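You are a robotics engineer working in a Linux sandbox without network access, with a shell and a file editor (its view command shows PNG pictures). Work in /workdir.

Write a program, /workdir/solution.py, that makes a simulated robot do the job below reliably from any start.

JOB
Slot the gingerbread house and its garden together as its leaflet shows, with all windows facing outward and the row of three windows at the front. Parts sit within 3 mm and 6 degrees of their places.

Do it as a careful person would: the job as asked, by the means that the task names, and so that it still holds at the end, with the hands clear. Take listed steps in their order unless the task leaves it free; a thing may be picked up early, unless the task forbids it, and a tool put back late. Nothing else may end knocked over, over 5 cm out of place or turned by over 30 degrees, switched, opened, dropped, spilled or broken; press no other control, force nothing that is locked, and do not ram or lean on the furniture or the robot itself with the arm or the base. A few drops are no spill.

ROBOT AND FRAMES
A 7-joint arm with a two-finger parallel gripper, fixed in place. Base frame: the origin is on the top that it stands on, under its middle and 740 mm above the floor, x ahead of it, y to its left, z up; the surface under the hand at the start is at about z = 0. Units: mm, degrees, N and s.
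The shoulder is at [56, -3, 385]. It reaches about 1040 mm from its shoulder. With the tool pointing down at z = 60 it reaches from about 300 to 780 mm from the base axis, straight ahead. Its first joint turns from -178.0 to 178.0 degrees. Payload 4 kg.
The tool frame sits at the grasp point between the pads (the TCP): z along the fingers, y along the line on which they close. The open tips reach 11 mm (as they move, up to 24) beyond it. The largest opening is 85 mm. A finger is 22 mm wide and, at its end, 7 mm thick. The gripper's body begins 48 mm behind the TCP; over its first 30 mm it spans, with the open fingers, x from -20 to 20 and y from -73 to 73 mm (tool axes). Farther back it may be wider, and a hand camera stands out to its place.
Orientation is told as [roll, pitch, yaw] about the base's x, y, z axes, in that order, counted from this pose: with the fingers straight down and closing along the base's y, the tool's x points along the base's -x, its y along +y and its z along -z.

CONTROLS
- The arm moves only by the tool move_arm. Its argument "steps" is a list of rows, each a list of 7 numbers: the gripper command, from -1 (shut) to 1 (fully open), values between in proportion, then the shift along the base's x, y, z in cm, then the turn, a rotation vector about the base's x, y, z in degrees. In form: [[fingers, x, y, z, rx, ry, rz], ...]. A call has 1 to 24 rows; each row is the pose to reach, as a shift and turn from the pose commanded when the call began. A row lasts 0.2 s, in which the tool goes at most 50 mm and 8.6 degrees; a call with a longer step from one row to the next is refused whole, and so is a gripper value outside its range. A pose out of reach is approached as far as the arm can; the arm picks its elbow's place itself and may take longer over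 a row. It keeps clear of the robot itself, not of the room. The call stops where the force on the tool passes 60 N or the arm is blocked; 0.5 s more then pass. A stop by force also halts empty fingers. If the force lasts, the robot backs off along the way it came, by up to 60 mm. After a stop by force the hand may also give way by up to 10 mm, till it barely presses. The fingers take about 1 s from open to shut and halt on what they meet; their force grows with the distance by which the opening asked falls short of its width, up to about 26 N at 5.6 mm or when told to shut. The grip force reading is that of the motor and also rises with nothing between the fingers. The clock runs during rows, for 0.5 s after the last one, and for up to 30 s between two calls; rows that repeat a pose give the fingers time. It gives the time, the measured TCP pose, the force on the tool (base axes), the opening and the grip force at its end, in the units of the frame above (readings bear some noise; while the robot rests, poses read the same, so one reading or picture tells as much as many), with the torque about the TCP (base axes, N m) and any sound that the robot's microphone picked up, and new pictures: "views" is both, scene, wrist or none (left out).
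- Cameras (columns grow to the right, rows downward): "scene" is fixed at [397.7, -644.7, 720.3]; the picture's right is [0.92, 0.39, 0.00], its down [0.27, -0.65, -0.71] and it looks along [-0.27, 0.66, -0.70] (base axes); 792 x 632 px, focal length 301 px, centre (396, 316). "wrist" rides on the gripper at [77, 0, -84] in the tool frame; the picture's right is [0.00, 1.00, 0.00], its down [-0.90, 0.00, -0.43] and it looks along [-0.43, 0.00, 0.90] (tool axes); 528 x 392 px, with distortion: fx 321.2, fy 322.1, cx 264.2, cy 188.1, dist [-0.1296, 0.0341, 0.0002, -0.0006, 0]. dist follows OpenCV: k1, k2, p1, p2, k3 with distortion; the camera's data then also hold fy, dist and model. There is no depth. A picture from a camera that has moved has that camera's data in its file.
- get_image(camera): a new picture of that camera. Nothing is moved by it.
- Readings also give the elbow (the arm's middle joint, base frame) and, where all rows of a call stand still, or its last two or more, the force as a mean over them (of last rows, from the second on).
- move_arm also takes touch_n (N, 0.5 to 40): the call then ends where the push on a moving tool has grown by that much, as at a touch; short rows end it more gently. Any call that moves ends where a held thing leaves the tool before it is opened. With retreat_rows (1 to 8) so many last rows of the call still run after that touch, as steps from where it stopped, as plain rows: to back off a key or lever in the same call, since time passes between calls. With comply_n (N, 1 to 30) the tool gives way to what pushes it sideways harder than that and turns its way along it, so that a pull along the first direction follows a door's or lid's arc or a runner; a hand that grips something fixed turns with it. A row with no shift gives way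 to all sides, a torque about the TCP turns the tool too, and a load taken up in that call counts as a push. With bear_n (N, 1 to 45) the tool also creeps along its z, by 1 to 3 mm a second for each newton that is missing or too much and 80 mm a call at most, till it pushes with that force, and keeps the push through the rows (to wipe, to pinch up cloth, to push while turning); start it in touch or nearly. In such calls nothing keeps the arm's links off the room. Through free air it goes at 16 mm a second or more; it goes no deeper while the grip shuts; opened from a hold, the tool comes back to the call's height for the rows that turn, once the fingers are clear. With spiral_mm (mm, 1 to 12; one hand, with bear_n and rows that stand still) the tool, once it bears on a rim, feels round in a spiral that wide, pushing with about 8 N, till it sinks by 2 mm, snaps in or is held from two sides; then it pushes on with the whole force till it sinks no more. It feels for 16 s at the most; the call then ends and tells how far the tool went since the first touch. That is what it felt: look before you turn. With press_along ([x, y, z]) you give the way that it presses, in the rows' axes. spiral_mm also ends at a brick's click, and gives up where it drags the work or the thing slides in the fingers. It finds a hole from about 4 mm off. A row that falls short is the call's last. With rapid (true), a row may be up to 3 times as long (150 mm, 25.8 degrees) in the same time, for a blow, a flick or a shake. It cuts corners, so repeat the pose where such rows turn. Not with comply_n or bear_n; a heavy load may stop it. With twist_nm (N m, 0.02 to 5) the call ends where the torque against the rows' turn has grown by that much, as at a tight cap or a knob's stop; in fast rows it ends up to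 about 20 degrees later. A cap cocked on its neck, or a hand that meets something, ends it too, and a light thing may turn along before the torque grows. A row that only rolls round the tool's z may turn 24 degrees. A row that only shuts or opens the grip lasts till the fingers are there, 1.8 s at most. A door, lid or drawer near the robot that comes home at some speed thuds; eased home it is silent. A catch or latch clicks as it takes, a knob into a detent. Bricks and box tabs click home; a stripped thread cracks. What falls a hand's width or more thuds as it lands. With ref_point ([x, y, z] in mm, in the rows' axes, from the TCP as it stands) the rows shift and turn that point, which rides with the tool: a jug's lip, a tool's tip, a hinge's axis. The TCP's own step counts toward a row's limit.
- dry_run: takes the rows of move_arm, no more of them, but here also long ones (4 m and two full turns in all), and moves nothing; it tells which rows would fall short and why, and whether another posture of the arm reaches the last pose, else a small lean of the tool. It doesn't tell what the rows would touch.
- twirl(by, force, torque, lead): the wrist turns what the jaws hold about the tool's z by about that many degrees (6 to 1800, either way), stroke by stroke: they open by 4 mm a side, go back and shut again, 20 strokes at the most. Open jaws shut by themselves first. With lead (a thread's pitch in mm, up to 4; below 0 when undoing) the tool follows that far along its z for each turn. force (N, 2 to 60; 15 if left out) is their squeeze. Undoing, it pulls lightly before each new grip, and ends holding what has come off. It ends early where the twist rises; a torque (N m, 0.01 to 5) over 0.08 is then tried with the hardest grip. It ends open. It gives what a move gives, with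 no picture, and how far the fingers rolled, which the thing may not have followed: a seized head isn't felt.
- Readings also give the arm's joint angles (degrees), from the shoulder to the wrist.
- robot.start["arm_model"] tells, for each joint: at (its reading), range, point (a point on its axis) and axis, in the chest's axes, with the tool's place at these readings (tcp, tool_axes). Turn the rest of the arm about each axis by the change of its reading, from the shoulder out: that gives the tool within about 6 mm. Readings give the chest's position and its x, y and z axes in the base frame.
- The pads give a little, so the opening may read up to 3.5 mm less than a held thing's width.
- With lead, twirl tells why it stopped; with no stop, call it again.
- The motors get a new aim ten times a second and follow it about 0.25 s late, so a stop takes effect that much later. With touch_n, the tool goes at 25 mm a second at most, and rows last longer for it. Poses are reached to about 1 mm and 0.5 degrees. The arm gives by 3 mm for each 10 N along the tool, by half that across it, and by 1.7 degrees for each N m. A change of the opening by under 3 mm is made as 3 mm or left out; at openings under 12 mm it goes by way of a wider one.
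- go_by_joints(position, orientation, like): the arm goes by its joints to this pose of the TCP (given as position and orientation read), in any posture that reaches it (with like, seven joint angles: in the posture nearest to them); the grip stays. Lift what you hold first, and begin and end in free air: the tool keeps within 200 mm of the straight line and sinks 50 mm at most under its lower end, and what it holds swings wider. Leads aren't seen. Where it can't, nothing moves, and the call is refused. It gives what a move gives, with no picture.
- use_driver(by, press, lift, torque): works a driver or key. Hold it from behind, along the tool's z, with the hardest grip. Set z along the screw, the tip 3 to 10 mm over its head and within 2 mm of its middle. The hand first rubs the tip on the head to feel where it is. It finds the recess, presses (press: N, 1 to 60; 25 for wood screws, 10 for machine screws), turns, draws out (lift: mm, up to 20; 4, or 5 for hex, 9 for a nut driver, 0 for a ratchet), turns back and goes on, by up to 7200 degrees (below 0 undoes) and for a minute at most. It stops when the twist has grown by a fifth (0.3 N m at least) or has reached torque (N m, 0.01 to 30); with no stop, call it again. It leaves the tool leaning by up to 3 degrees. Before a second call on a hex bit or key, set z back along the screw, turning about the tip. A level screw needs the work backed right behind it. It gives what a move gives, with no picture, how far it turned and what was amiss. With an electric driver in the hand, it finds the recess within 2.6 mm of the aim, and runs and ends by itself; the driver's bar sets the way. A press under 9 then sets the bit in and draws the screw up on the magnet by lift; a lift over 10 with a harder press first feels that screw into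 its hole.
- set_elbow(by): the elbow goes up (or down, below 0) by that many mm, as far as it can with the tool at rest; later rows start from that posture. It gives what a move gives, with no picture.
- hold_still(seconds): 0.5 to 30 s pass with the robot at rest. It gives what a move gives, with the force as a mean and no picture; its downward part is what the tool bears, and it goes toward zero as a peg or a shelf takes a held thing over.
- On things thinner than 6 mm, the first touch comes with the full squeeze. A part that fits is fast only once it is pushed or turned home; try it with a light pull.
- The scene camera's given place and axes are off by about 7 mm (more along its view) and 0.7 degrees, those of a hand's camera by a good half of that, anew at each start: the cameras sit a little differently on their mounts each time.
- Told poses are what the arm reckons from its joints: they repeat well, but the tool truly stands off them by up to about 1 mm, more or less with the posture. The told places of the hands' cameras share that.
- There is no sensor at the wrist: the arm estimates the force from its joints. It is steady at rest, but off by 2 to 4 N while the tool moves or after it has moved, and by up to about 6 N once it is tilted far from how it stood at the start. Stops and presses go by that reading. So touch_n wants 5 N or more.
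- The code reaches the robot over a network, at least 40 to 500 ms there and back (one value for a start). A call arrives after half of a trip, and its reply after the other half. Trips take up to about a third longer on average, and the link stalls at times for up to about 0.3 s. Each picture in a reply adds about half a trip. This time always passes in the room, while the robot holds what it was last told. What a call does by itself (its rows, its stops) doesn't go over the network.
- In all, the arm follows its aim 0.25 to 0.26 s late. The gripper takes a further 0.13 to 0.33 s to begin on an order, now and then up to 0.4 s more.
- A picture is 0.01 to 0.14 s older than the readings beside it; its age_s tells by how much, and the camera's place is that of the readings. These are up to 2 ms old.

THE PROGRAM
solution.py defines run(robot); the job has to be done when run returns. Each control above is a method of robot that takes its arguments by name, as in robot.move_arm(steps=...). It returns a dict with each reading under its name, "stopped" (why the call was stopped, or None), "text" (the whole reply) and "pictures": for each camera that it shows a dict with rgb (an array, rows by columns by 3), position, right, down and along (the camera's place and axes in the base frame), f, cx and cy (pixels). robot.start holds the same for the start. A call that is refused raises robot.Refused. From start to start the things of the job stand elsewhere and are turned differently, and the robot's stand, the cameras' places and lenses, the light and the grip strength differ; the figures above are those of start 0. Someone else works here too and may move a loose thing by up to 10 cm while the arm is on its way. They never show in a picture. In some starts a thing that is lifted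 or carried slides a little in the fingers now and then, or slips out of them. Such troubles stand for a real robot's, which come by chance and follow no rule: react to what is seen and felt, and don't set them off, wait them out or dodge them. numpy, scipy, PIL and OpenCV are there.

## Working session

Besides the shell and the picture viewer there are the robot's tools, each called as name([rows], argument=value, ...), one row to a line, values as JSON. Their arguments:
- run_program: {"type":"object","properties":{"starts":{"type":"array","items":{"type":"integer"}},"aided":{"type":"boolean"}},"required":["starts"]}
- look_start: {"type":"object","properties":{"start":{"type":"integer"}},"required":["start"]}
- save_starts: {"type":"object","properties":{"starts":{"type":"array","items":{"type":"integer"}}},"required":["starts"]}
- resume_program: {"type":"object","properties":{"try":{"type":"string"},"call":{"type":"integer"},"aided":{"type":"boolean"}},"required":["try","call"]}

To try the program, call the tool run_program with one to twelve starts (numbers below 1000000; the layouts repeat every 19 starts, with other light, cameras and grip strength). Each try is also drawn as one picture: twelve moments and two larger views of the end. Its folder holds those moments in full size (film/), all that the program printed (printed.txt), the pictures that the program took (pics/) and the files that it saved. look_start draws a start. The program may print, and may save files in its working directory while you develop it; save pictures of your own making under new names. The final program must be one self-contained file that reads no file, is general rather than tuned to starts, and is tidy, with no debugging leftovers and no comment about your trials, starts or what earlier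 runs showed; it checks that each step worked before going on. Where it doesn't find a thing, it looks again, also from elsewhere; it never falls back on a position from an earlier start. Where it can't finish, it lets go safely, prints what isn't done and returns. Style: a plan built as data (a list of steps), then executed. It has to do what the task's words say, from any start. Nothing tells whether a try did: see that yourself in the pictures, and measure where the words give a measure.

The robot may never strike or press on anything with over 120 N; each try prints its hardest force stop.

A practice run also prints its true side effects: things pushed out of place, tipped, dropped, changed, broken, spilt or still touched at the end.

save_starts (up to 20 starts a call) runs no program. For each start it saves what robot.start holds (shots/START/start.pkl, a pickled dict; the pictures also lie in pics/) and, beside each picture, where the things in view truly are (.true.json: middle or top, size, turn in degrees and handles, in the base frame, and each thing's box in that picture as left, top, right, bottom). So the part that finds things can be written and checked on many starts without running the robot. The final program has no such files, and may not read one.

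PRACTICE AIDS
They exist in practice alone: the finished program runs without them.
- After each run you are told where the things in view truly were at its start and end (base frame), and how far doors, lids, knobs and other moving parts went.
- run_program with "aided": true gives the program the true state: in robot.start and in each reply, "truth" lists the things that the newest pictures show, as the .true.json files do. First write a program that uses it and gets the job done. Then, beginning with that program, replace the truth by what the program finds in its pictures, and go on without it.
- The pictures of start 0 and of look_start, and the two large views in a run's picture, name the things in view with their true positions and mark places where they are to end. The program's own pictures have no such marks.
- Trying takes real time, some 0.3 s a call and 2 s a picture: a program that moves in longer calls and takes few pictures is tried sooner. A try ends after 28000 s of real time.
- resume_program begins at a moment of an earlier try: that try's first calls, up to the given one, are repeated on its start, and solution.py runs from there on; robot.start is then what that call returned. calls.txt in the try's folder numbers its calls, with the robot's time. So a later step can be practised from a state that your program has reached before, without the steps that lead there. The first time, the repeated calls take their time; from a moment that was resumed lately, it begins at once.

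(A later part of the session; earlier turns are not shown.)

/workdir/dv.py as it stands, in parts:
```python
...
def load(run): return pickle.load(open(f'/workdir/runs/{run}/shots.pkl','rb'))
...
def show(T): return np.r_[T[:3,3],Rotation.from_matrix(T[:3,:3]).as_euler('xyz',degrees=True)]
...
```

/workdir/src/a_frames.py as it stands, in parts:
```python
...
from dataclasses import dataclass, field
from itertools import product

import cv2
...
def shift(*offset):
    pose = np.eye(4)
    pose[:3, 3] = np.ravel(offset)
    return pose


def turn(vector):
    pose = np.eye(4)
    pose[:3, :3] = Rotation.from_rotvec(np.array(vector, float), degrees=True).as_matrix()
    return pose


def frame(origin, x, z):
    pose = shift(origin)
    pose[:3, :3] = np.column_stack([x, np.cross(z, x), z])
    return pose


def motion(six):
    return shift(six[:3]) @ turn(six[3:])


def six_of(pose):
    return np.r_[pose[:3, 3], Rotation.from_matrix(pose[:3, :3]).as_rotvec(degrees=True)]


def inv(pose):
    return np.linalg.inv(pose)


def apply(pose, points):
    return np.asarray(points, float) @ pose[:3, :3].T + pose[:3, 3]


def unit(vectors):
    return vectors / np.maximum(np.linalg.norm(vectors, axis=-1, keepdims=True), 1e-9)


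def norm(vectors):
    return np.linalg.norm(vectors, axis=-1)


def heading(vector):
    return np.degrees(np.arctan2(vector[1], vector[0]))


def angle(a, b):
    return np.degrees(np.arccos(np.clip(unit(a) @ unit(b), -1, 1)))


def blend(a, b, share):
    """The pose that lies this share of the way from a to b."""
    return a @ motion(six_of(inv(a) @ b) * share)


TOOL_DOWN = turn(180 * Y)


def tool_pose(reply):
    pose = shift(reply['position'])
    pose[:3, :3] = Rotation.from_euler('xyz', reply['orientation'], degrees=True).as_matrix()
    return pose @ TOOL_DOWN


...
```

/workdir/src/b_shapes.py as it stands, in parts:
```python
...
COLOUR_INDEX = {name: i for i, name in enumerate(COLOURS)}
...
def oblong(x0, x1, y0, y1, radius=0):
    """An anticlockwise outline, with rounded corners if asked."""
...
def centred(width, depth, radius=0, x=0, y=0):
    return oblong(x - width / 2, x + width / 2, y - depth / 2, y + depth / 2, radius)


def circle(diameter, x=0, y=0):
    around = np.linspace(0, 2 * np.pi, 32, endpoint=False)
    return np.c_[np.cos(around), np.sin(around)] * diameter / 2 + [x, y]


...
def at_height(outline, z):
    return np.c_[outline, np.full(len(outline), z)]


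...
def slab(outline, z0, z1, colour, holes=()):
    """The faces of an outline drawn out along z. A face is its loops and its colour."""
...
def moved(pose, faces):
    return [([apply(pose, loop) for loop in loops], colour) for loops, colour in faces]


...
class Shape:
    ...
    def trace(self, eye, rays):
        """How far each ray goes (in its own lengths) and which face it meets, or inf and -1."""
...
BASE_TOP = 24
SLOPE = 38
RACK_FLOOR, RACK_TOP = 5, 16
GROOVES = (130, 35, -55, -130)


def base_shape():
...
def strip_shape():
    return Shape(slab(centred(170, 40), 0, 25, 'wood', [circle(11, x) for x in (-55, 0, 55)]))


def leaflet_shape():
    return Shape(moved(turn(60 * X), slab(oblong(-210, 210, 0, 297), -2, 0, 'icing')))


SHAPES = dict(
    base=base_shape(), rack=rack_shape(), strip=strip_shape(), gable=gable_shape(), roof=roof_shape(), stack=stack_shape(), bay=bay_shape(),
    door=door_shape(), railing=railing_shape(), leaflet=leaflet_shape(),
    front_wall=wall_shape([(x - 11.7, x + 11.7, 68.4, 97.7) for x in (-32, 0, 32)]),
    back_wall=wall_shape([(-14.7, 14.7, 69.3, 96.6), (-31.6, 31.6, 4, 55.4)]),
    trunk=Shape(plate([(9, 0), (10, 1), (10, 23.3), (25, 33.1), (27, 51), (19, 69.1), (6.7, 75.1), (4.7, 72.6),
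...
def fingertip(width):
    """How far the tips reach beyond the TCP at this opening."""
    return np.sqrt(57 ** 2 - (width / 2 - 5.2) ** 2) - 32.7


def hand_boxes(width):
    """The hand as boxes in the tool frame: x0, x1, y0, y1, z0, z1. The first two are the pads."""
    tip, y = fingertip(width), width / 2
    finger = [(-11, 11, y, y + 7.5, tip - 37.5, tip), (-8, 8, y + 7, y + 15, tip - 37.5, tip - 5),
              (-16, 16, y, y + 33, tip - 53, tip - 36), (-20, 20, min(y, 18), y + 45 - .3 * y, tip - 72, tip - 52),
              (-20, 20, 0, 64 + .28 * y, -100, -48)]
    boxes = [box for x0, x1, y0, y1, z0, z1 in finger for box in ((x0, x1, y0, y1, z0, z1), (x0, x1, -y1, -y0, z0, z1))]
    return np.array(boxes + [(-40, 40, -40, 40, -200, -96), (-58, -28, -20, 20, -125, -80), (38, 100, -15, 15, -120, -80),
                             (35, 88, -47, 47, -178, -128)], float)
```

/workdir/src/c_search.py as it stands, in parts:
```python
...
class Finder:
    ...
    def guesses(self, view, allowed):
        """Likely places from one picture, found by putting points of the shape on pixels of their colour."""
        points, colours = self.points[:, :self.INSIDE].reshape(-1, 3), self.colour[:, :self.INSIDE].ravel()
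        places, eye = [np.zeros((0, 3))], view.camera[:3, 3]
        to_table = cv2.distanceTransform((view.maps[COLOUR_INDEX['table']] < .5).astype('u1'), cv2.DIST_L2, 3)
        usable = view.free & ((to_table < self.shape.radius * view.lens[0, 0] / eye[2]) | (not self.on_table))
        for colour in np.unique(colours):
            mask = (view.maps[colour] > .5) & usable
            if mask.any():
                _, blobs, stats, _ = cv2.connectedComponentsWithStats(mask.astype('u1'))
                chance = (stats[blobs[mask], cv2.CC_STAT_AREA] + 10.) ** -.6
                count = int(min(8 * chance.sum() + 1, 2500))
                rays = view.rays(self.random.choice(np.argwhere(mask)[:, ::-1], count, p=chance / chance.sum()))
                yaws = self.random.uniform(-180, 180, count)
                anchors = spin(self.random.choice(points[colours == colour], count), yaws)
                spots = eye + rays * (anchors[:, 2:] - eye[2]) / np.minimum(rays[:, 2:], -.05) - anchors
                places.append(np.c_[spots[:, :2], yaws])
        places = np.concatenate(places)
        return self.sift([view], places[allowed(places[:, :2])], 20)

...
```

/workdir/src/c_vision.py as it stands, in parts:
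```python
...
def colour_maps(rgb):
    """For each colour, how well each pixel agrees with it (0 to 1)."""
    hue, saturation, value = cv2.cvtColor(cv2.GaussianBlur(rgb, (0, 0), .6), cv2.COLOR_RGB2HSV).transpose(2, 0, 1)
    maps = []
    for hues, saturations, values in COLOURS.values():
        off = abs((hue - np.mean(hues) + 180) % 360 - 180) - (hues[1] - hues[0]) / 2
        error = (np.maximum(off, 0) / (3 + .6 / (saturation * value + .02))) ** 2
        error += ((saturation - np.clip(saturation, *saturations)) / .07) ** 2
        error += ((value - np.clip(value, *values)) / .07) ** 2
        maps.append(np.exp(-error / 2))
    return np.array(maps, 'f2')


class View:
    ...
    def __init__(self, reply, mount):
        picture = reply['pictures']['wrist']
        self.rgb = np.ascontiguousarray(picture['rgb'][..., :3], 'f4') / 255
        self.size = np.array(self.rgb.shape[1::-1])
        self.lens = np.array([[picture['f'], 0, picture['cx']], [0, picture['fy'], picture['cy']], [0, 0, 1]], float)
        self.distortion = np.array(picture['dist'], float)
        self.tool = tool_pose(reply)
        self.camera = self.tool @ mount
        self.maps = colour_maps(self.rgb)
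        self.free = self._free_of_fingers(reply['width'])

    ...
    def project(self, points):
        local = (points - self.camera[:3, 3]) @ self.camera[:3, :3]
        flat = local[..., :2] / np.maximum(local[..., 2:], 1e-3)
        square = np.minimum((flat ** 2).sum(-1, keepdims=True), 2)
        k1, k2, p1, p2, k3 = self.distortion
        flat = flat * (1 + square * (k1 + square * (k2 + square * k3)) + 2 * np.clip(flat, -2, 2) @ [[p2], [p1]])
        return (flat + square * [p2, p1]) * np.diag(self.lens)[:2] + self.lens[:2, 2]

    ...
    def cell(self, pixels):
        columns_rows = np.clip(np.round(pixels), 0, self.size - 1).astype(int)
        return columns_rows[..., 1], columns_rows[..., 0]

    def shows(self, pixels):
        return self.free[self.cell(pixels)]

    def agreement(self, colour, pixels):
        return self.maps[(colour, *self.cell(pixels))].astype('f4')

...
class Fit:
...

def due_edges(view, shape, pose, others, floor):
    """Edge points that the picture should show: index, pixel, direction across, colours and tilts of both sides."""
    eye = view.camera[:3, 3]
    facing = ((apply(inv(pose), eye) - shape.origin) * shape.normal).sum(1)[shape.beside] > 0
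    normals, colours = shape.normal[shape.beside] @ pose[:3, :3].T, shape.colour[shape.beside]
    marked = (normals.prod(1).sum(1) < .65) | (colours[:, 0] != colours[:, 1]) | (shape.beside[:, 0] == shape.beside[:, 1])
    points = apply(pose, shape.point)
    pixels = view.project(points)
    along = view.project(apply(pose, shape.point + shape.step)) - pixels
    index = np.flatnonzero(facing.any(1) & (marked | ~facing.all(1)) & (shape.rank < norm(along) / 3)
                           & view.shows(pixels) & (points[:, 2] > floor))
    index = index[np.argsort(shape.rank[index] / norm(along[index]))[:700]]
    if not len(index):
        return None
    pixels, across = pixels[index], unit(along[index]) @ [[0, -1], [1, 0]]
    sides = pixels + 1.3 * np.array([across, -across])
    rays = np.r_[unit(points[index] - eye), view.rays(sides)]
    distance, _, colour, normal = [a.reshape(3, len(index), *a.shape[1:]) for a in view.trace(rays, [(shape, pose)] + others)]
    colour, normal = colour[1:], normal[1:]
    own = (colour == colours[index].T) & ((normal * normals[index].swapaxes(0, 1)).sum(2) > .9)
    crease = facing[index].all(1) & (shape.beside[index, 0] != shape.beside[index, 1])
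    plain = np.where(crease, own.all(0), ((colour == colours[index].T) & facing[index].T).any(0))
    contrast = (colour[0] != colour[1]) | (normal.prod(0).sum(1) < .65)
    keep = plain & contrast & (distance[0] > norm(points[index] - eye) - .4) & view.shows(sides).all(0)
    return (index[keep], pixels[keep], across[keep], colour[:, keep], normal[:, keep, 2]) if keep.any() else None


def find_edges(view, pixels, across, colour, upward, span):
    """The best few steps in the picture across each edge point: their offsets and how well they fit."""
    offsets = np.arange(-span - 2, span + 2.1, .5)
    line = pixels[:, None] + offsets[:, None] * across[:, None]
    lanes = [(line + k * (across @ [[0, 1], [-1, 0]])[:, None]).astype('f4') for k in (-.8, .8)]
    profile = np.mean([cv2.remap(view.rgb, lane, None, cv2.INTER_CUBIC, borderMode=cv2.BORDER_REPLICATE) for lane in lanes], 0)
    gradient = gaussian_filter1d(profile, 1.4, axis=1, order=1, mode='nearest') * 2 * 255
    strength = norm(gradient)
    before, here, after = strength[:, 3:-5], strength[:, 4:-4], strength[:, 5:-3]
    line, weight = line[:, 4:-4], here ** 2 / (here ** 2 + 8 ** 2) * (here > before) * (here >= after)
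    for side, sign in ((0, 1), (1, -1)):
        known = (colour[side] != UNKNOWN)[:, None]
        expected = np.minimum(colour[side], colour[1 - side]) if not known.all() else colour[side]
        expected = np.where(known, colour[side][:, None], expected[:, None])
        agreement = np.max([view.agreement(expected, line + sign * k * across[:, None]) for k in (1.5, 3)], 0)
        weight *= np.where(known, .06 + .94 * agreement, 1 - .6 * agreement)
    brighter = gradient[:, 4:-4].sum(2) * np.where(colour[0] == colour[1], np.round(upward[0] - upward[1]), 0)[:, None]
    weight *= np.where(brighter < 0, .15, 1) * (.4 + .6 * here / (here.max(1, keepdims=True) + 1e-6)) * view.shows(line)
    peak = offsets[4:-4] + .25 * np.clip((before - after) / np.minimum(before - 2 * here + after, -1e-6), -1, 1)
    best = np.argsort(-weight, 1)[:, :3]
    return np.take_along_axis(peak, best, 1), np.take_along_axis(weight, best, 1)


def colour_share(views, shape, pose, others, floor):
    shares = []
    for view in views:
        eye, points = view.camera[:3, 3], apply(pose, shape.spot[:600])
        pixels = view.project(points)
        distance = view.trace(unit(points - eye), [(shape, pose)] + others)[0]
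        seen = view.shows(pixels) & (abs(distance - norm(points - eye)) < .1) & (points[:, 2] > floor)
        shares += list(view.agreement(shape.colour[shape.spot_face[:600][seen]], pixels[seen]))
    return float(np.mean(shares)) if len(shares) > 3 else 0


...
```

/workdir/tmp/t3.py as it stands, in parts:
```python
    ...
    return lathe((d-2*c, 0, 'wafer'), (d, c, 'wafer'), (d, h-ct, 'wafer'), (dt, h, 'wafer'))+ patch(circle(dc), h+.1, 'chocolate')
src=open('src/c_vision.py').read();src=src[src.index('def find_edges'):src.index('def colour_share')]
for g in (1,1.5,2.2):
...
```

```bash
cd /workdir; grep -n "def \|grip\|opening" tmp/ex7.py | head -40; cat runs/013_start1/printed.txt | head -50; python - <<'E'
import pickle
L=pickle.load(open('/workdir/runs/014_start0/log.pkl','rb'))
print({k:v for k,v in L[3][2].items() if k not in('truth',)})
E
```

```text
1:def run(robot):
4:    def go(T,z=0,look=True):
24:    def err(T): return (a.pose-T)[:3,3]
0 True [-100.    18.5   88.9   -0.    47.1    0. ] [-108.4   19.2  -11.6   88.3    6.2   47.7   -4.9]  0.0
1 True [-60.   18.5  88.9  -0.   47.1   0. ] [-79.5  21.  -27.4  87.9  15.   48.6 -11.9]  0.0
2 True [-20.   18.5  88.9  -0.   47.1   0. ] [-47.   23.  -39.3  88.1  23.2  49.6 -18.4]  0.0
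3 True [20.  18.5 88.9 -0.  47.1  0. ] [-12.5  25.8 -49.1  87.4  30.   52.1 -23.2] [ -0.7  21.2 -29.4  87.9  16.6  48.8 -13. ] 1.5
4 True [60.  18.5 88.9 -0.  47.1  0. ] [ 32.8  23.2 -39.5  87.8  22.9  49.9 -17.7]  0.0
5 True [100.   18.5  88.9  -0.   47.1   0. ] [ 67.1  25.9 -49.3  87.5  29.7  51.9 -22.9] [ 78.3  21.4 -30.7  87.9  16.9  48.8 -13.2] 1.5
6 True [-11.3  37.7 102.3 -17.9  49.2 132.5] [  12.8   42.    37.5  103.3  -12.9   48.3 -103.3] [  -0.9   38.2   15.9  102.7    5.7   47.4 -120.8] 1.6
7 True [-25.9  44.7  87.7   2.9  56.8  13.3] [-31.3  45.2  -8.8  87.4   4.1  56.9 -19. ]  0.0
8 True [ -34.1   32.8  113.5   27.7   34.9 -106.1] [-57.4  38.  -33.6 112.5   9.1  31.8  71.5] [-46.4  34.4 -17.2 113.  -10.7  32.   90.2] 1.7
9 True [ -15.2   29.7  119.5   -6.8   27.7 -129.2] [-30.5  31.7 -20.5 119.   27.7  30.7 109.2]  0.0
10 True [ -34.2   27.3  136.4  107.6   14.2 -139.8] [-58.5  31.7 -32.2 135.6 -36.6  -5.4  70.4] [-48.8  29.  -18.9 135.9  44.7  -5.9 -11.5] 3.9
stack
11 True [ -1.9  60.   77.6   5.7  39.9 120.8] [  -5.2   60.3   -5.7   77.4    1.7   39.9 -125.5]  0.0
12 True [-6.2 71.4 51.4 10.2 74.3 26.5] [-16.   74.7 -28.3  50.2  17.4  75.6 -40.4]  0.0
13 True [  5.8  68.7  58.3 -15.4  67.3 -39.4] [ -7.3  73.6 -33.9  57.1  47.4  76.6  23.6] [  1.   69.5 -11.5  57.7  26.3  69.6  33.5] 1.7
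14 True [  4.9  58.3  84.4 -24.2  33.5 -95.3] [ -6.1  60.4 -19.7  83.1  48.4  42.1  79. ]  0.0
skip 180 85 [  -1.7   54.1  107.2  162.3    1.9 -163.9] 43.81197220899182
pillar
15 True [-11.4  53.3  93.   26.7  30.   92.8] [ -4.5  53.5  11.2  93.4 -41.7  34.  -81.1]  0.0
16 True [ 10.5  65.7  67.5 -27.7  65.6 -43.7] [ 7.5 65.9 -6.  67.3 33.3 67.2 40.6]  0.0
17 True [-11.6  76.5  39.8  12.2  90.7  22.6] [-12.   76.4  -1.1  40.3 -11.1  90.2 -22.7]  0.0
skip 180 80 [ -5.3  49.7 108.2  12.2   6.8 -17.3] 67.24102079921906
pot
18 True [ 0.3 71.3 51.8 17.1 58.  81.1] [  2.8  71.    6.9  52.6 -24.7  58.7 -77. ]  0.0
skip 160 40 [  1.9  93.9   0.    9.4 108.8  23.1] 50.77455606024043
skip 230 35 [ 13.3  94.7   0.  -18.1 108.8 -39. ] 51.43298665896142
skip 180 85 [  7.2  60.2  89.1 -13.8  10.6  20.4] 33.85002522807437
bay
19 True [ 3.7 74.4 40.7 19.7 71.7 66.4] [  4.4  74.2   2.6  41.  -22.4  71.8 -65.2]  0.0
skip 200 45 [ 13.1  91.5   0.   -2.4 107.9  -7.2] 73.4504612064317
20 True [ 25.7  72.4  50.3 -32.8  64.6 -68. ] [24.3 72.6 -3.5 49.8 36.1 65.8 66.9]  0.0
skip 250 35 [ 22.2  93.2   0.  -22.3 106.4 -50.4] 73.03663320422712
skip 180 85 [ 15.2  57.6  87.8 -20.   15.6  33.6] 61.79294569945054
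roof
21 True [-2.7 61.8 70.6 14.6 63.  33.9] [ -0.3  61.7   5.1  70.7 -19.3  64.  -30.7]  0.0
22 True [ 20.7  49.7 107.  -53.3  23.5 115.1] [ 37.3  51.9  25.1 107.7  -1.7  15.1 -66. ] [ 30.7  50.3  14.9 107.3  27.1  16.8 -92.4] 2.0
23 True [ 12.4  59.8  73.2  -9.   59.5 -27.2] [  0.9  62.5 -23.1  72.7  31.2  64.1  12.5]  0.0
24 True [ 17.   50.7  98.4 -28.4  30.7 -78.4] [ -2.4  56.1 -31.7  97.7  62.3  46.7  53.2] [  9.6  51.6 -11.7  98.1  43.4  35.3  66.4] 1.6
25 True [ 3.7 51.1 93.6  7.7 34.5 97.4] [ 17.1  52.5  22.   94.3 -35.3  39.7 -75.1]  0.0
lamp
skip 90 35 [ 9.2 55.7 83.3 43.4 44.9 66.7] 115.77239756773756
skip 250 35 [ 34.3  84.7  12.4 -17.5 106.8 -37.2] 115.77239756773756
skip 200 45 [24.2 75.6 29.1  1.4 94.7  4.1] 117.52152901829717
skip 200 85 [ 26.5  47.2 102.8 -13.4   9.9  19.3] 108.75489268036802
crown
26 True [-56.8  53.2  91.8  -5.6  54.1  -9.7] [-46.2  54.1  17.9  92.1 -11.3  55.   24.2]  0.0
27 True [-66.4  45.5 110.2  18.   29.2  50.5] [-47.8  48.2  28.  111.  -49.1  40.2 -22.4] [-54.6  46.3  17.7 110.8 -39.5  35.2 -30.8] 1.3
28 True [-54.   43.9 115.7 -27.3  20.6 -75.4] [-53.5  43.9   0.7 115.7  26.2  20.7  76.4]  0.0
skip 100 85 [ -51.1   44.9  137.  -153.4   22.3 -177.5] 78.75489268036799
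trunk
{'stopped': None, 'text': "time_s: 14.6\nposition: [83.1, -387.5, 360.6]\norientation: [0.0, 25.5, 102.0]\nwrist_force: [-1.4, -1.3, -0.6]\nmean force: [-1.06, -1.26, -0.46]\nmoment: [0.0, -0.16, -0.03]\nwidth: 85.3\ngrasp_force: 0.0\njoint angles: [-83.4, -1.6, 7.8, 123.4, -9.8, 33.7, 20.1]\nelbow: [52.9, 10.0, 805.0]\njoints allow a turn about the tool's z of: [190.0, -150.0]\nchest position: [0.1, -0.2, 384.8]\nchest axes: [[1.0, 0.0, 0.0], [0.0, 1.0, 0.0], [0.0, 0.0, 1.0]]", 'time_s': 14.6, 'position': [83.1, -387.5, 360.6], 'orientation': [0.0, 25.5, 102.0], 'wrist_force': [-1.4, -1.3, -0.6], 'mean force': [-1.06, -1.26, -0.46], 'moment': [0.0, -0.16, -0.03], 'width': 85.3, 'grasp_force': 0.0, 'joint angles': [-83.4, -1.6, 7.8, 123.4, -9.8, 33.7, 20.1], 'elbow': [52.9, 10.0, 805.0], "joints allow a turn about the tool's z of": [190.0, -150.0], 'chest position': [0.1, -0.2, 384.8], 'chest axes': [[1.0, 0.0, 0.0], [0.0, 1.0, 0.0], [0.0, 0.0, 1.0]]}
```

```bash
cd /workdir; cat runs/011_start39/printed.txt | cut -c1-260 | head -40; cat devlib.py | head -50
```

```text
gable 0
0.4 8.0/2.1 8.0/0.6 8.0/0.3 8.0/0.0
0.6 8.4/0.0 8.0/2.5 8.0/0.6 8.0/0.3
0.8 8.0/0.1 7.6/3.8 8.0/1.9 8.0/0.2
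1 7.6/4.7 8.0/1.5 7.6/1.7 6.8/1.9
2.2 6.8/2.5 6.8/2.8 6.8/3.7 6.8/3.5
0.6 7.2/0.0 6.8/1.4 8.0/0.1 8.0/0.0
wall 2
0.4 8.0/0.4 8.0/0.1 8.0/0.0 8.4/0.1
0.6 8.0/2.0 8.0/0.5 8.0/0.3 8.0/0.2
0.8 7.6/3.6 8.0/1.2 8.0/0.8 8.0/0.0
STOP stopped in row 4: the held thing left the tool; the commanded pose is now the measured one []
1 7.6/3.7 8.0/1.1 7.6/18.9 6.8/27.0!
2.2 6.8/21.2 6.8/21.5 6.8/21.3 6.8/20.8
0.6 7.2/1.6 7.2/1.8 7.2/1.6 7.2/2.2
door 4
0.4 8.0/2.2 8.0/0.9 8.0/0.3 8.0/0.0
0.6 8.0/0.2 8.4/0.0 8.0/2.9 8.0/1.1
0.8 8.0/0.5 8.0/0.1 8.0/0.1 8.0/3.2
1 8.0/1.2 7.6/18.4 7.6/0.0 7.6/0.5
2.2 7.6/5.4 7.6/6.7 7.6/20.7 7.6/5.6
0.6 7.6/2.8 7.6/2.3 7.6/1.5 7.6/1.0
rail50 6
0.5 50.0/1.6 50.0/1.3 50.0/0.5 50.0/0.0
0.8 50.0/1.8 50.0/0.8 49.6/1.7 50.0/0.9
1 49.6/2.0 49.6/3.1 50.0/0.8 49.6/2.6
2.2 49.6/4.4 49.6/6.2 49.6/3.7 49.6/6.0
0.5 50.0/0.0 50.0/0.0 50.0/0.0 50.0/0.1
trunk54 8
0.5 54.0/0.1 53.6/1.0 53.6/0.1 53.6/0.2
0.8 53.6/0.1 53.6/0.1 53.6/0.1 53.6/0.0
1 53.6/1.9 53.6/0.1 53.6/0.2 53.6/1.8
STOP stopped in row 4: the held thing left the tool; the commanded pose is now the measured one []
2.2 59.7/1.2! 53.2/2.4 53.2/2.7 53.2/3.0
0.5 54.0/0.0 54.0/0.1 54.0/0.0 54.0/0.1
crown54 10
0.5 54.0/0.1 54.0/0.0 54.0/0.2 54.0/0.1
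0.8 53.6/1.9 53.6/0.7 54.0/0.5 53.6/1.7
1 53.6/0.5 53.6/1.8 53.6/0.1 53.6/1.8
STOP stopped in row 4: the held thing left the tool; the commanded pose is now the measured one []
import numpy as np, pickle
from scipy.spatial.transform import Rotation as Rot
R0=np.diag([-1.,1.,-1.])
def rz(a): return Rot.from_euler('z',a,degrees=True).as_matrix()
def ry(a): return Rot.from_euler('y',a,degrees=True).as_matrix()
def rx(a): return Rot.from_euler('x',a,degrees=True).as_matrix()
def R_of(o): return Rot.from_euler('xyz',o,degrees=True).as_matrix()@R0
def o_of(R): return Rot.from_matrix(R@R0.T).as_euler('xyz',degrees=True)
def wrap(a): return (a+180)%360-180
CAM_T=np.array([77.,0,-84]); 
CAM_R=np.array([[0,1,0],[-0.9024,0,-0.4309],[-0.4309,0,0.9024]]).T
AX=np.array([60.,0,0])
def look_pose(target,dist,yaw,dip):
    "camera looks at target from dist, heading yaw, dip degrees below the horizon"
    R=rz(yaw)@ry(-(64.5-dip))@R0
    al=R@CAM_R[:,2]
    return np.array(target,float)-al*dist-R@CAM_T,R
def azim(p): return np.degrees(np.arctan2(p[1],p[0]-60))
def twist(R):
    q=Rot.from_matrix(R@R0.T).as_quat(); return np.degrees(2*np.arctan2(q[2],q[3]))
class Arm:
    def __init__(s,robot):
        s.r=robot; s.last=robot.start; s.sync(); s.g=1.0; s.shots=[]
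        s.j7=s.last['joint angles'][6]
    def run(s,poses,g=None,views=None,quiet=False,**kw):
        if g is not None: s.g=g
        while poses:
            now,poses=poses[:24],poses[24:]
            rows=[[float(x) for x in [s.g,*((p-s.p)/10),*Rot.from_matrix(R@s.R.T).as_rotvec(degrees=True)]] for p,R in now]
            a=dict(kw)
            if views and not poses: a['views']=views
            s.last=s.r.move_arm(steps=rows,**a)
            s.p,s.R=now[-1]
            if s.last['stopped'] or 'out of reach' in s.last['text']:
                print('STOP',s.last['stopped'],[l for l in s.last['text'].split('\n') if 'reach' in l]); s.sync(); break
        if not quiet: print('at',np.round(s.p,1),np.round(o_of(s.R),1),'->',s.last['position'],s.last['orientation'],s.last['joint angles'],s.last['wrist_force'],s.last['width'])
        if views: s.shots.append(s.last)
        return s.last
    def go(s,p,R=None,step=45,rstep=8,hold=0,**kw):
        p=np.array(p,float); R=s.R if R is None else R
        dp=p-s.p; rv=Rot.from_matrix(R@s.R.T).as_rotvec(degrees=True)
        n=max(1,int(np.ceil(max(np.linalg.norm(dp)/step,np.linalg.norm(rv)/rstep))))
        poses=[(s.p+dp*k/n,Rot.from_rotvec(rv*k/n,degrees=True).as_matrix()@s.R) for k in range(1,n+1)]
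        return s.run(poses+[poses[-1]]*hold,**kw)
    def swing(s,p,R,hold=0,**kw):
        p=np.array(p,float)
        a0,a1=azim(s.p),azim(p); r0,r1=[np.hypot(q[0]-60,q[1]) for q in (s.p,p)]
        y0,y1=twist(s.R),twist(R)
        j0=wrap(y0-a0-180); j0+=360*round((s.last['joint angles'][6]-j0)/360)
        j1=wrap(y1-a1-180)
```

```bash
cd /workdir; cp -r src tmp/src_ctx3; python - <<'E'
import re
def sub(f,a,b,n=1):
    s=open(f).read();assert s.count(a)>=1,(f,a);open(f,'w').write(s.replace(a,b))
f='src/b_shapes.py'
sub(f,"slab(centred(170, 40), 0, 25, 'wood', [circle(11, x) for x in (-55, 0, 55)])","slab(centred(140, 40), 0, 17, 'wood', [circle(12, x) for x in STRIP_HOLES])")
sub(f,"GROOVES = (130, 35, -55, -130)\n","GROOVES = (130, 35, -55, -130)\nSTRIP_HOLES = (-50, 0, 50)\n")
sub(f,"moved(turn(60 * X), slab(oblong(-210, 210, 0, 297), -2, 0, 'icing'))","moved(shift(6 * Z) @ turn(60 * X), slab(oblong(-210, 210, 0, 297), -2, 0, 'icing'))")
s=open(f).read()
s=s[:s.index('def hand_boxes')]+'''def hand_boxes(width):
    """The hand as boxes in the tool frame: x0, x1, y0, y1, z0, z1. The fingers come first, from their tips up."""
    tip, y = fingertip(width), width / 2
    finger = [(-11, 11, y, y + 7.5, tip - 37.5, tip), (-8, 8, y + 7, y + 15, tip - 37.5, tip - 5),
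              (-16, 16, y, y + 33, tip - 53, tip - 36), (-20, 20, min(y, 18), y + 45 - .3 * y, tip - 72, tip - 52),
              (-20, 20, 0, 64 + .28 * y, -100, -48)]
    boxes = [box for x0, x1, y0, y1, z0, z1 in finger for box in ((x0, x1, y0, y1, z0, z1), (x0, x1, -y1, -y0, z0, z1))]
    return np.array(boxes + [(-60, -28, -22, 22, -127, -78), (38, 104, -19, 19, -124, -76), (30, 93, -52, 52, -183, -123),
                             (-50, 50, -50, 50, -360, -96)], float)
'''
open(f,'w').write(s)
f='src/a_frames.py'
sub(f,"from itertools import product\n","from functools import cache, cached_property\nfrom itertools import permutations, product\n")
sub(f,'''TOOL_DOWN = turn(180 * Y)
''','''def about(pivot, spread):
    """The covariance, in a thing's own axes, of six deviations that are told in the axes of a pivot."""
    slopes = np.array([six_of(pivot @ motion(d / 100) @ inv(pivot)) * 100 for d in np.diag(spread)])
    return slopes.T @ slopes


TOOL_DOWN = turn(180 * Y)
''')
f='src/c_vision.py'
sub(f,"return np.array(maps, 'f2')","return np.round(255 * np.array(maps)).astype('u1')")
sub(f,"cv2.GaussianBlur(rgb, (0, 0), .6)","cv2.GaussianBlur(rgb.astype('f4') / 255, (0, 0), .6)")
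sub(f,"np.ascontiguousarray(picture['rgb'][..., :3], 'f4') / 255","np.ascontiguousarray(picture['rgb'][..., :3], 'u1')")
sub(f,"self.maps[(colour, *self.cell(pixels))].astype('f4')","self.maps[(colour, *self.cell(pixels))] / np.float32(255)")
sub(f,"mode='nearest') * 2 * 255","mode='nearest') * 2")
sub(f,"def due_edges(view, shape, pose, others, floor):","def due_edges(view, shape, pose, others):")
sub(f,'''"""Edge points that the picture should show: index, pixel, direction across, colours and tilts of both sides."""''',
'''"""Edge points that the picture should show.

    Gives their index, pixel and direction across; for both sides the colour and slope; and which way is outward.
    """''')
sub(f,'''(shape.rank < norm(along) / 3)
                           & view.shows(pixels) & (points[:, 2] > floor))''','''(shape.rank < norm(along) / 3) & view.shows(pixels))''')
sub(f,'''distance, _, colour, normal = [a.reshape''','''distance, which, colour, normal = [a.reshape''')
sub(f,'''    return (index[keep], pixels[keep], across[keep], colour[:, keep], normal[:, keep, 2]) if keep.any() else None''',
'''    outward = (which[2] == 0) * 1. - (which[1] == 0)
    return (index[keep], pixels[keep], across[keep], colour[:, keep], normal[:, keep, 2], outward[keep]) if keep.any() else None''')
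s=open(f).read()
s=s[:s.index('def colour_share')]+'''def colour_share(views, shape, pose, others):
    """How well the pictures show the shape's colours. A small patch of colour counts for more than its size."""
    colours, agreement = [], []
    for view in views:
        eye, points = view.camera[:3, 3], apply(pose, shape.spot[:600])
        pixels = view.project(points)
        distance = view.trace(unit(points - eye), [(shape, pose)] + others)[0]
        seen = view.shows(pixels) & (abs(distance - norm(points - eye)) < .1)
        colours += list(shape.colour[shape.spot_face[:600][seen]])
        agreement += list(view.agreement(shape.colour[shape.spot_face[:600][seen]], pixels[seen]))
    return float(np.average(agreement, weights=(np.bincount(colours)[colours] + 10.) ** -.5)) if len(colours) > 3 else 0


def fit(views, shape, start, spread, others=(), spans=(8, 3), prior=None):
    """Move a shape till its edges lie on those in the pictures.

    spread is how far it may be from the prior pose (or the start): six deviations or a covariance, in its own axes.
    A seventh unknown lets blur make the outline look a little wider or narrower than it is.
    """
    others, pose = list(others), start
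    prior = start if prior is None else prior
    stiffness = np.eye(7) / .25 ** 2
    stiffness[:6, :6] = np.linalg.inv(np.diag(np.square(spread)) if np.ndim(spread) == 1 else spread)
    for span in spans:
        found = []
        for view in views:
            due = due_edges(view, shape, pose, others)
            if due:
                index, pixels, across, colour, upward, outward = due
                slopes = [((view.project(apply(pose @ motion(d), shape.point[index])) - pixels) * across).sum(1) * 100
                          for d in np.eye(6) / 100]
                scale = view.lens[0, 0] / norm(apply(pose, shape.point[index]) - view.camera[:3, 3])
                shared = np.bincount(shape.edge[index])[shape.edge[index]] / 2 + .5
                variance = .2 ** 2 + shared * (.1 ** 2 + (.08 * scale) ** 2)
                found.append((np.column_stack(slopes + [outward]), variance, colour[0] != colour[1],
                              *find_edges(view, pixels, across, colour, upward, span)))
        if not found:
            return Fit(start)
        slopes, variance, bold, offsets, weights = [np.concatenate(column) for column in zip(*found)]
        pull, step = stiffness @ np.r_[six_of(inv(pose) @ prior), 0], np.zeros(7)
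        for width in np.geomspace(span / 2, .5, 14):
            miss = offsets - (slopes @ step)[:, None]
            belief = weights / (1 + (miss / width) ** 2 / 3) ** 3
            belief /= belief.sum(1, keepdims=True) + .06
            information = slopes.T @ (slopes * (belief.sum(1) / variance)[:, None]) + stiffness
            step = np.linalg.solve(information, slopes.T @ ((belief * offsets).sum(1) / variance) + pull)
        pose = pose @ motion(step[:6])
    there = np.minimum(1, 3 * (weights * (abs(offsets - (slopes @ step)[:, None]) < 1.2)).max(1))
    return Fit(pose, float(np.average(there, weights=.3 + bold)), colour_share(views, shape, pose, others),
               len(there), np.linalg.inv(information)[:6, :6])


'''
open(f,'w').write(s)
f='src/c_search.py'
sub(f,"view.maps[COLOUR_INDEX['table']] < .5","view.maps[COLOUR_INDEX['table']] < 128")
sub(f,"(view.maps[colour] > .5)","(view.maps[colour] > 127)")
E
cat > src/d_parts.py <<'E'
# ---------------------------------------------------------------- the parts and the plan

@dataclass
class Hold:
    """A way to hold a part, in the part's own axes."""
    point: tuple            # where the lowest corners of the pads come
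    across: np.ndarray      # the line on which the fingers close
    width: float
    bite: float             # how far the opening asked lies under the width: little, since biscuits dent

    def grasp(self, side, tilt):
        """The tool's pose on the part. With a tilt above 0 the camera goes down."""
        lean = frame((0, 0, 0), side * np.cross(Z, self.across), -Z) @ turn(-tilt * Y)
        return shift(self.point) @ shift(11 * abs(np.sin(np.radians(tilt))) * Z) @ lean @ shift(-fingertip(self.width) * Z)


@dataclass
class Kind:
    holds: list = field(default_factory=list)
    likeness: int = 1       # in how many turns about its upright axis it looks the same
    holder: str = None      # what it stands in, if not on the table


def by_faces(height, x=0):
    return Hold((x, 0, height), Y, 8, .7)


KINDS = dict(
    base=Kind(), rack=Kind(), strip=Kind(likeness=2), leaflet=Kind(),
    bay=Kind([Hold((0, 0, 35), Y, 20, .9), Hold((0, 0, 35), X, 38, .9)]),
    door=Kind([by_faces(46)], 1, 'rack'),
    gable=Kind([by_faces(143)], 2, 'rack'),
    back_wall=Kind([by_faces(86)], 1, 'rack'),
    front_wall=Kind([by_faces(86)], 1, 'rack'),
    roof=Kind([Hold((0, -5, 10.5), X, 32, .9)]),
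    stack=Kind([Hold((0, 0, 13), X, 27, .9), Hold((0, 0, 15), Y, 31, .9)], 2),
    pot=Kind([Hold((0, 0, 16), X, 12, .8)], 16),
    trunk=Kind([by_faces(49)], 2, 'rack'),
    crown=Kind([by_faces(29, 18)], 2, 'rack'),
    railing=Kind([by_faces(20)], 2, 'rack'),
    pillar_box=Kind([Hold((0, 0, 31), X, 24, 1.2)], 16),
    lamp=Kind([Hold((0, 0, 79), X, 22, .8)], 16, 'strip'),
)

# Where things can stand in their holders, and how high these reach.
SLOTS = dict(rack=[shift(x, y, RACK_FLOOR) @ turn(yaw * Z) for yaw in (0, 180) for y in GROOVES for x in range(-140, 141, 4)],
             strip=[shift(x, 0, RACK_FLOOR) for x in STRIP_HOLES])


@dataclass
class Step:
    """One part to put in. Its seat is told on the base, whose front is towards -y; the rest is told from the seat."""
    name: str
    kind: str
    seat: np.ndarray
    hosts: tuple = ()       # the earlier parts that carry it; without any, the base does
    gate: float = 14.5      # the height at which it is lined up, just before it enters
    entered: float = 8      # the height at which it has surely entered
    way: tuple = ((0, 0, 45),)    # the points by which it comes to the gate
    span: float = 10        # how far its tabs or slots reach along x


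def on_base(x, y, z, yaw=0):
    return shift(x, y, z) @ turn(yaw * Z)


def wall_step(name, kind, yaw):
    return Step(name, kind, on_base(0, 39, BASE_TOP, yaw) @ shift(-48 * Y), GABLES, 52, 19, ((0, -8, 140), (0, -4, 66)), 54)


def roof_step(name, yaw):
    seat = on_base(0, 39, 12.5, yaw) @ shift(0, -30.65, 139.25) @ turn(SLOPE * X)
    return Step(name, 'roof', seat, GABLES, 13, 6, ((0, -4, 45),), 54)


GABLES = ('left gable', 'right gable')
PLAN = [
    Step('bay window', 'bay', on_base(-21, -25.5, 12), span=19),
    Step('door', 'door', on_base(26, -19.5, 12.5)),
    Step('left gable', 'gable', on_base(-54, 39, 12.5, 90), way=((0, 0, 75),), span=25),
    Step('right gable', 'gable', on_base(54, 39, 12.5, 90), way=((0, 0, 75),), span=25),
    wall_step('back wall', 'back_wall', 180),
    wall_step('front wall', 'front_wall', 0),
    roof_step('back roof', 180),
    roof_step('front roof', 0),
    Step('left stack', 'stack', on_base(-54, 39, 176.5), ('left gable',), 17.5, 11, span=6),
    Step('right stack', 'stack', on_base(54, 39, 176.5), ('right gable',), 17.5, 11, span=6),
    Step('left pot', 'pot', on_base(-54, 39, 194.5), ('left stack',), 13.5, 6, span=0),
    Step('right pot', 'pot', on_base(54, 39, 194.5), ('right stack',), 13.5, 6, span=0),
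    Step('trunk', 'trunk', on_base(-82, -59, 12), way=((-20, -20, 70), (0, 0, 34))),
    Step('crown', 'crown', on_base(-82, -59, 34.3, 90), ('trunk',), 55, 15, ((-15, 0, 75),), span=4),
    Step('left railing', 'railing', on_base(-20, -97, 12.5), way=((0, -15, 60), (0, 0, 28)), span=15),
    Step('right railing', 'railing', on_base(48, -97, 12.5), way=((0, -15, 60), (0, 0, 28)), span=15),
    Step('pillar box', 'pillar_box', on_base(94, -93, 12), span=0),
    Step('lamp post', 'lamp', on_base(100, -51, 12), entered=7.5, span=0),
]


E
cat > src/e_arm.py <<'E'
# ---------------------------------------------------------------- the arm

FULL_OPENING = 85.2


class Trouble(Exception):
    """Something didn't go as planned."""


class Linkage:
    """The arm with its elbow held up. A posture is: swing, lean, bend, twist, wrist and roll."""

    LOW = np.array([-165, -60, 14, -85, 10, -168])
    HIGH = np.array([118, 110, 143, 85, 112, 168])

    def __init__(self, start):
        model = start['arm_model']
        points = np.array(list(model['point']) + [model['tcp']]) @ np.array(start['chest axes']) + start['chest position']
        self.shoulder = np.r_[points[0, :2], points[1, 2]]
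        self.upper, self.fore, self.hand = norm(points[[3, 5, 7]] - points[[1, 3, 5]])

    def posture(self, tool):
        wrist = apply(tool, -self.hand * Z) - self.shoulder
        cosine = (wrist @ wrist - self.upper ** 2 - self.fore ** 2) / (2 * self.upper * self.fore)
        bend = np.arccos(np.clip(cosine, -1, 1))
        lean = angle(wrist, Z) - heading((self.upper + self.fore * np.cos(bend), self.fore * np.sin(bend)))
        forearm = turn(heading(wrist) * Z) @ turn((lean + np.degrees(bend)) * Y)
        rest = forearm[:3, :3].T @ tool[:3, :3]
        return np.array([heading(wrist), lean, np.degrees(bend), heading(rest[:, 2]), angle(rest[:, 2], Z),
                         heading(rest[2] * [1, -1, 0])])

    def elbow(self, posture):
        """The elbow's pose, with z along the forearm."""
        swing, lean, bend = posture[:3]
        return shift(self.shoulder) @ turn(swing * Z) @ turn(lean * Y) @ shift(self.upper * Z) @ turn(bend * Y)

    def tool(self, posture):
        twist, wrist, roll = posture[3:]
        return (self.elbow(posture) @ shift(self.fore * Z) @ turn(twist * Z) @ turn(wrist * Y) @ turn((roll + 180) * Z)
                @ shift(self.hand * Z))

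    def strain(self, tool):
        """What speaks against a pose: joints near their ends, or a swing towards the mast behind the arm."""
        posture = self.posture(tool)
        margin = np.minimum(posture - self.LOW, self.HIGH - posture)
        if margin.min() < 0:
            return np.inf
        return (np.maximum(1 - margin / (25, 10, 12, 30, 15, 10), 0) ** 2).sum() * 4 + abs(posture[5]) / 200

    def nearest(self, tool):
        """The pose itself, or one near it if it is out of reach."""
        return self.tool(np.clip(self.posture(tool), self.LOW, self.HIGH))

    def sweep(self, a, b, pace):
        """Poses from a to b along which every joint turns evenly, by so many degrees at the most."""
        first, last = self.posture(a), self.posture(b)
        count = int((abs(last - first) / (1, 1, 1, 2, 2, 3)).max() / pace) + 1
        return [self.tool(posture) for posture in np.linspace(first, last, count + 1)[1:-1]] + [b]


class Arm:
    """Moves the tool by poses, and keeps the last reply."""

    def __init__(self, robot):
        self.robot, self.reply = robot, robot.start
        self.linkage = Linkage(robot.start)
        self.aim, self.opening = self.pose, FULL_OPENING

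    @property
    def pose(self):
        return tool_pose(self.reply)

    def follow(self, poses, speed=1., hold=0, opening=None, look=False, **options):
        """Go through the poses in straight lines. Returns whether nothing stopped the arm."""
        self.opening = self.opening if opening is None else min(opening, FULL_OPENING)
        rows = [self.aim]
        for pose in poses:
            start, way = rows[-1], six_of(inv(rows[-1]) @ pose)
            count = int(max(norm(way[:3]) / 45, norm(way[3:]) / 8) / speed) + 1
            rows += [blend(start, pose, k / count) for k in range(1, count + 1)]
        rows = rows[1:] + rows[-1:] * hold
        for first in range(0, len(rows), 20):
            batch = rows[first:first + 20]
            steps = [[2 * self.opening / FULL_OPENING - 1, *(row - self.aim)[:3, 3] / 10, *six_of(row @ inv(self.aim))[3:]]
                     for row in batch]
            if look and first + 20 >= len(rows):
                options['views'] = 'wrist'
            self.reply = self.robot.move_arm(steps=np.array(steps).tolist(), **options)
            if not self._arrived(batch[-1]):
                return False
        return True

    def swing(self, goal):
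        """Go by the joints, which keeps the elbow up. Returns whether nothing stopped the arm."""
        for pose in self.linkage.sweep(self.aim, goal, 45):
            swing, lean, bend, twist, wrist, roll = self.linkage.posture(pose)
            orientation = Rotation.from_matrix((pose @ inv(TOOL_DOWN))[:3, :3]).as_euler('xyz', degrees=True)
            try:
                self.reply = self.robot.go_by_joints(position=pose[:3, 3].tolist(), orientation=orientation.tolist(),
                                                     like=[swing, lean, 0, bend, -twist, wrist, -roll])
                arrived = self._arrived(pose)
            except self.robot.Refused:
                arrived = self.follow(self.linkage.sweep(self.aim, pose, 3), speed=.7)
            if not arrived:
                return False
        return True

    def _arrived(self, pose):
        arrived = not self.reply['stopped'] and norm((self.pose - pose)[:3, 3]) < 6
        self.aim = pose if arrived else self.pose
        return arrived


E
cat > src/f_room.py <<'E'
# ---------------------------------------------------------------- the room

@dataclass(eq=False)
class Thing:
    kind: str
    pose: np.ndarray
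    holder: 'Thing' = None      # the rack, strip or base that it stands in

    @property
    def shape(self):
        return SHAPES[self.kind]

    @property
    def middle(self):
        return apply(self.pose, self.shape.middle)


class Room:
    """The things as last seen, and what room they leave the arm."""

    TALLEST = 290

    def __init__(self, linkage):
        self.linkage, self.things = linkage, []
        self.floor = self.TALLEST       # nothing unknown reaches above this

    def all(self, kind):
        return [thing for thing in self.things if thing.kind == kind]

    def scene(self, *without):
        return [(thing.shape, thing.pose) for thing in self.things if thing not in without]

    def move(self, thing, pose):
        """Note a thing's new pose; what stands in it goes along."""
        for rider in self.things:
            if rider.holder is thing:
                rider.pose = pose @ inv(thing.pose) @ rider.pose
        thing.pose = pose

    def vacant(self, spots, *without):
        """Which of these spots on the table no known thing covers."""
        free = np.ones(len(spots), bool)
        for shape, pose in self.scene(*without):
            local = apply(inv(pose), at_height(spots, 0))[:, :2]
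            free &= norm(local - np.clip(local, shape.low[:2], shape.high[:2])) > 3
        return free

    def gaps(self, tools, opening, reach, part=None, grasp=None):
        """For each piece of the arm, and the part if it is held so, the least gap at these poses; reach at the most."""
        cloud = np.concatenate([np.zeros((0, 3))] + [apply(pose, shape.cloud) for shape, pose in self.scene(part)])
        forearm = np.array([(-60, 60, -60, 60, 0, self.linkage.fore)])
        gaps = []
        for tool in tools:
            pieces = [(tool, hand_boxes(opening)), (self.linkage.elbow(self.linkage.posture(tool)), forearm)]
            if grasp is not None:
                pieces.append((tool @ inv(grasp), np.c_[part.shape.low, part.shape.high].reshape(1, 6)))
            gaps.append(np.concatenate([self._gaps(cloud, pose, boxes, reach) for pose, boxes in pieces]))
        return np.min(gaps, 0)

    def _gaps(self, cloud, pose, boxes, reach):
        low, high = boxes[:, ::2], boxes[:, 1::2]
        middle, half = apply(pose, (low + high) / 2), (high - low) / 2 @ abs(pose[:3, :3]).T
        near = cloud[cloud[:, 2] > (middle - half)[:, 2].min() - reach]
        near = apply(inv(pose), near)
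        near = near[((near > low.min(0) - reach) & (near < high.max(0) + reach)).all(1), None]
        gaps = norm(np.maximum(np.maximum(low - near, near - high), 0)).min(0, initial=reach)
        return np.minimum(gaps, (middle - half)[:, 2] - self.floor)

    def way_over(self, start, goal, opening, part=None, grasp=None):
        """Poses above the start and the goal between which the arm can swing freely."""
        for height in np.arange(min(start[2, 3], goal[2, 3]), 700, 30):
            ends = [self.linkage.nearest(shift(0, 0, max(0, height - pose[2, 3])) @ pose) for pose in (start, goal)]
            if all(self.gaps([tool], opening, 25, part, grasp).min() >= 25 for tool in ends + self.linkage.sweep(*ends, 2.5)):
                return ends
        raise Trouble('there is no free way for the arm')


@dataclass
class Route:
    """The way by which the tool comes down to a part or its seat."""
    room: Room
    part: Thing
    grasp: np.ndarray
    opening: float
    tools: list     # from above to the end

    @cached_property
    def strain(self):
        return max(self.room.linkage.strain(tool) for tool in (self.tools[0], self.tools[-1]))

    @cached_property
    def crowding(self):
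        above = [shift(height * Z) @ self.tools[0] for height in (30, 60, 100, 150)]
        gaps = self.room.gaps(self.tools + above, self.opening, 12, self.part)
        return np.inf if gaps.min() < .7 else (1 - gaps / 12) ** 2 @ np.linspace(2, 8, len(gaps))


@dataclass
class Handling:
    """How to bring a part to its seat."""
    cost: float
    part: Thing = None
    hold: Hold = None
    turned: np.ndarray = None   # the turn that leaves the part looking the same and suits its seat
    grasp: np.ndarray = None    # the tool's pose on the part so turned


HOVER = 65      # how far above its grasp the tool stops to look
PLAY = 8        # how much wider than a part the fingers are opened


def plan_handling(room, step, part, seat):
    """The best way to hold this part both where it stands and at its seat."""
    kind, options = KINDS[part.kind], []
    turns = [turn(yaw * Z) for yaw in np.arange(kind.likeness) * 360 / kind.likeness]
    heights = list(step.way) + [(0, 0, step.gate), (0, 0, 0)]
    for hold, side, tilt in product(kind.holds, (1, -1)[:1 + (kind.likeness < 3)], range(-40, 51, 10)):
        grasp, opening = hold.grasp(side, tilt), hold.width + PLAY
        picks = [Route(room, part, turned @ grasp, opening, [shift(h * Z) @ part.pose @ turned @ grasp for h in (HOVER, 30, 0)])
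                 for turned in turns]
        drops = [Route(room, part, turned @ grasp, opening, [seat @ shift(h) @ turned @ grasp for h in heights])
                 for turned in turns]
        awkward = (tilt / (22 if tilt > 0 else 16)) ** 2 + kind.holds.index(hold)
        options += [(awkward + pick.strain + drop.strain, hold, pick, drop) for pick, drop in product(picks, drops)]
    best = Handling(np.inf)
    for cost, hold, pick, drop in sorted(options, key=lambda option: option[0]):
        if cost < best.cost and cost + pick.crowding < best.cost and cost + pick.crowding + drop.crowding < best.cost:
            best = Handling(cost + pick.crowding + drop.crowding, part, hold, pick.grasp @ inv(drop.grasp), drop.grasp)
    return best


E
```

```text
(no output)
```

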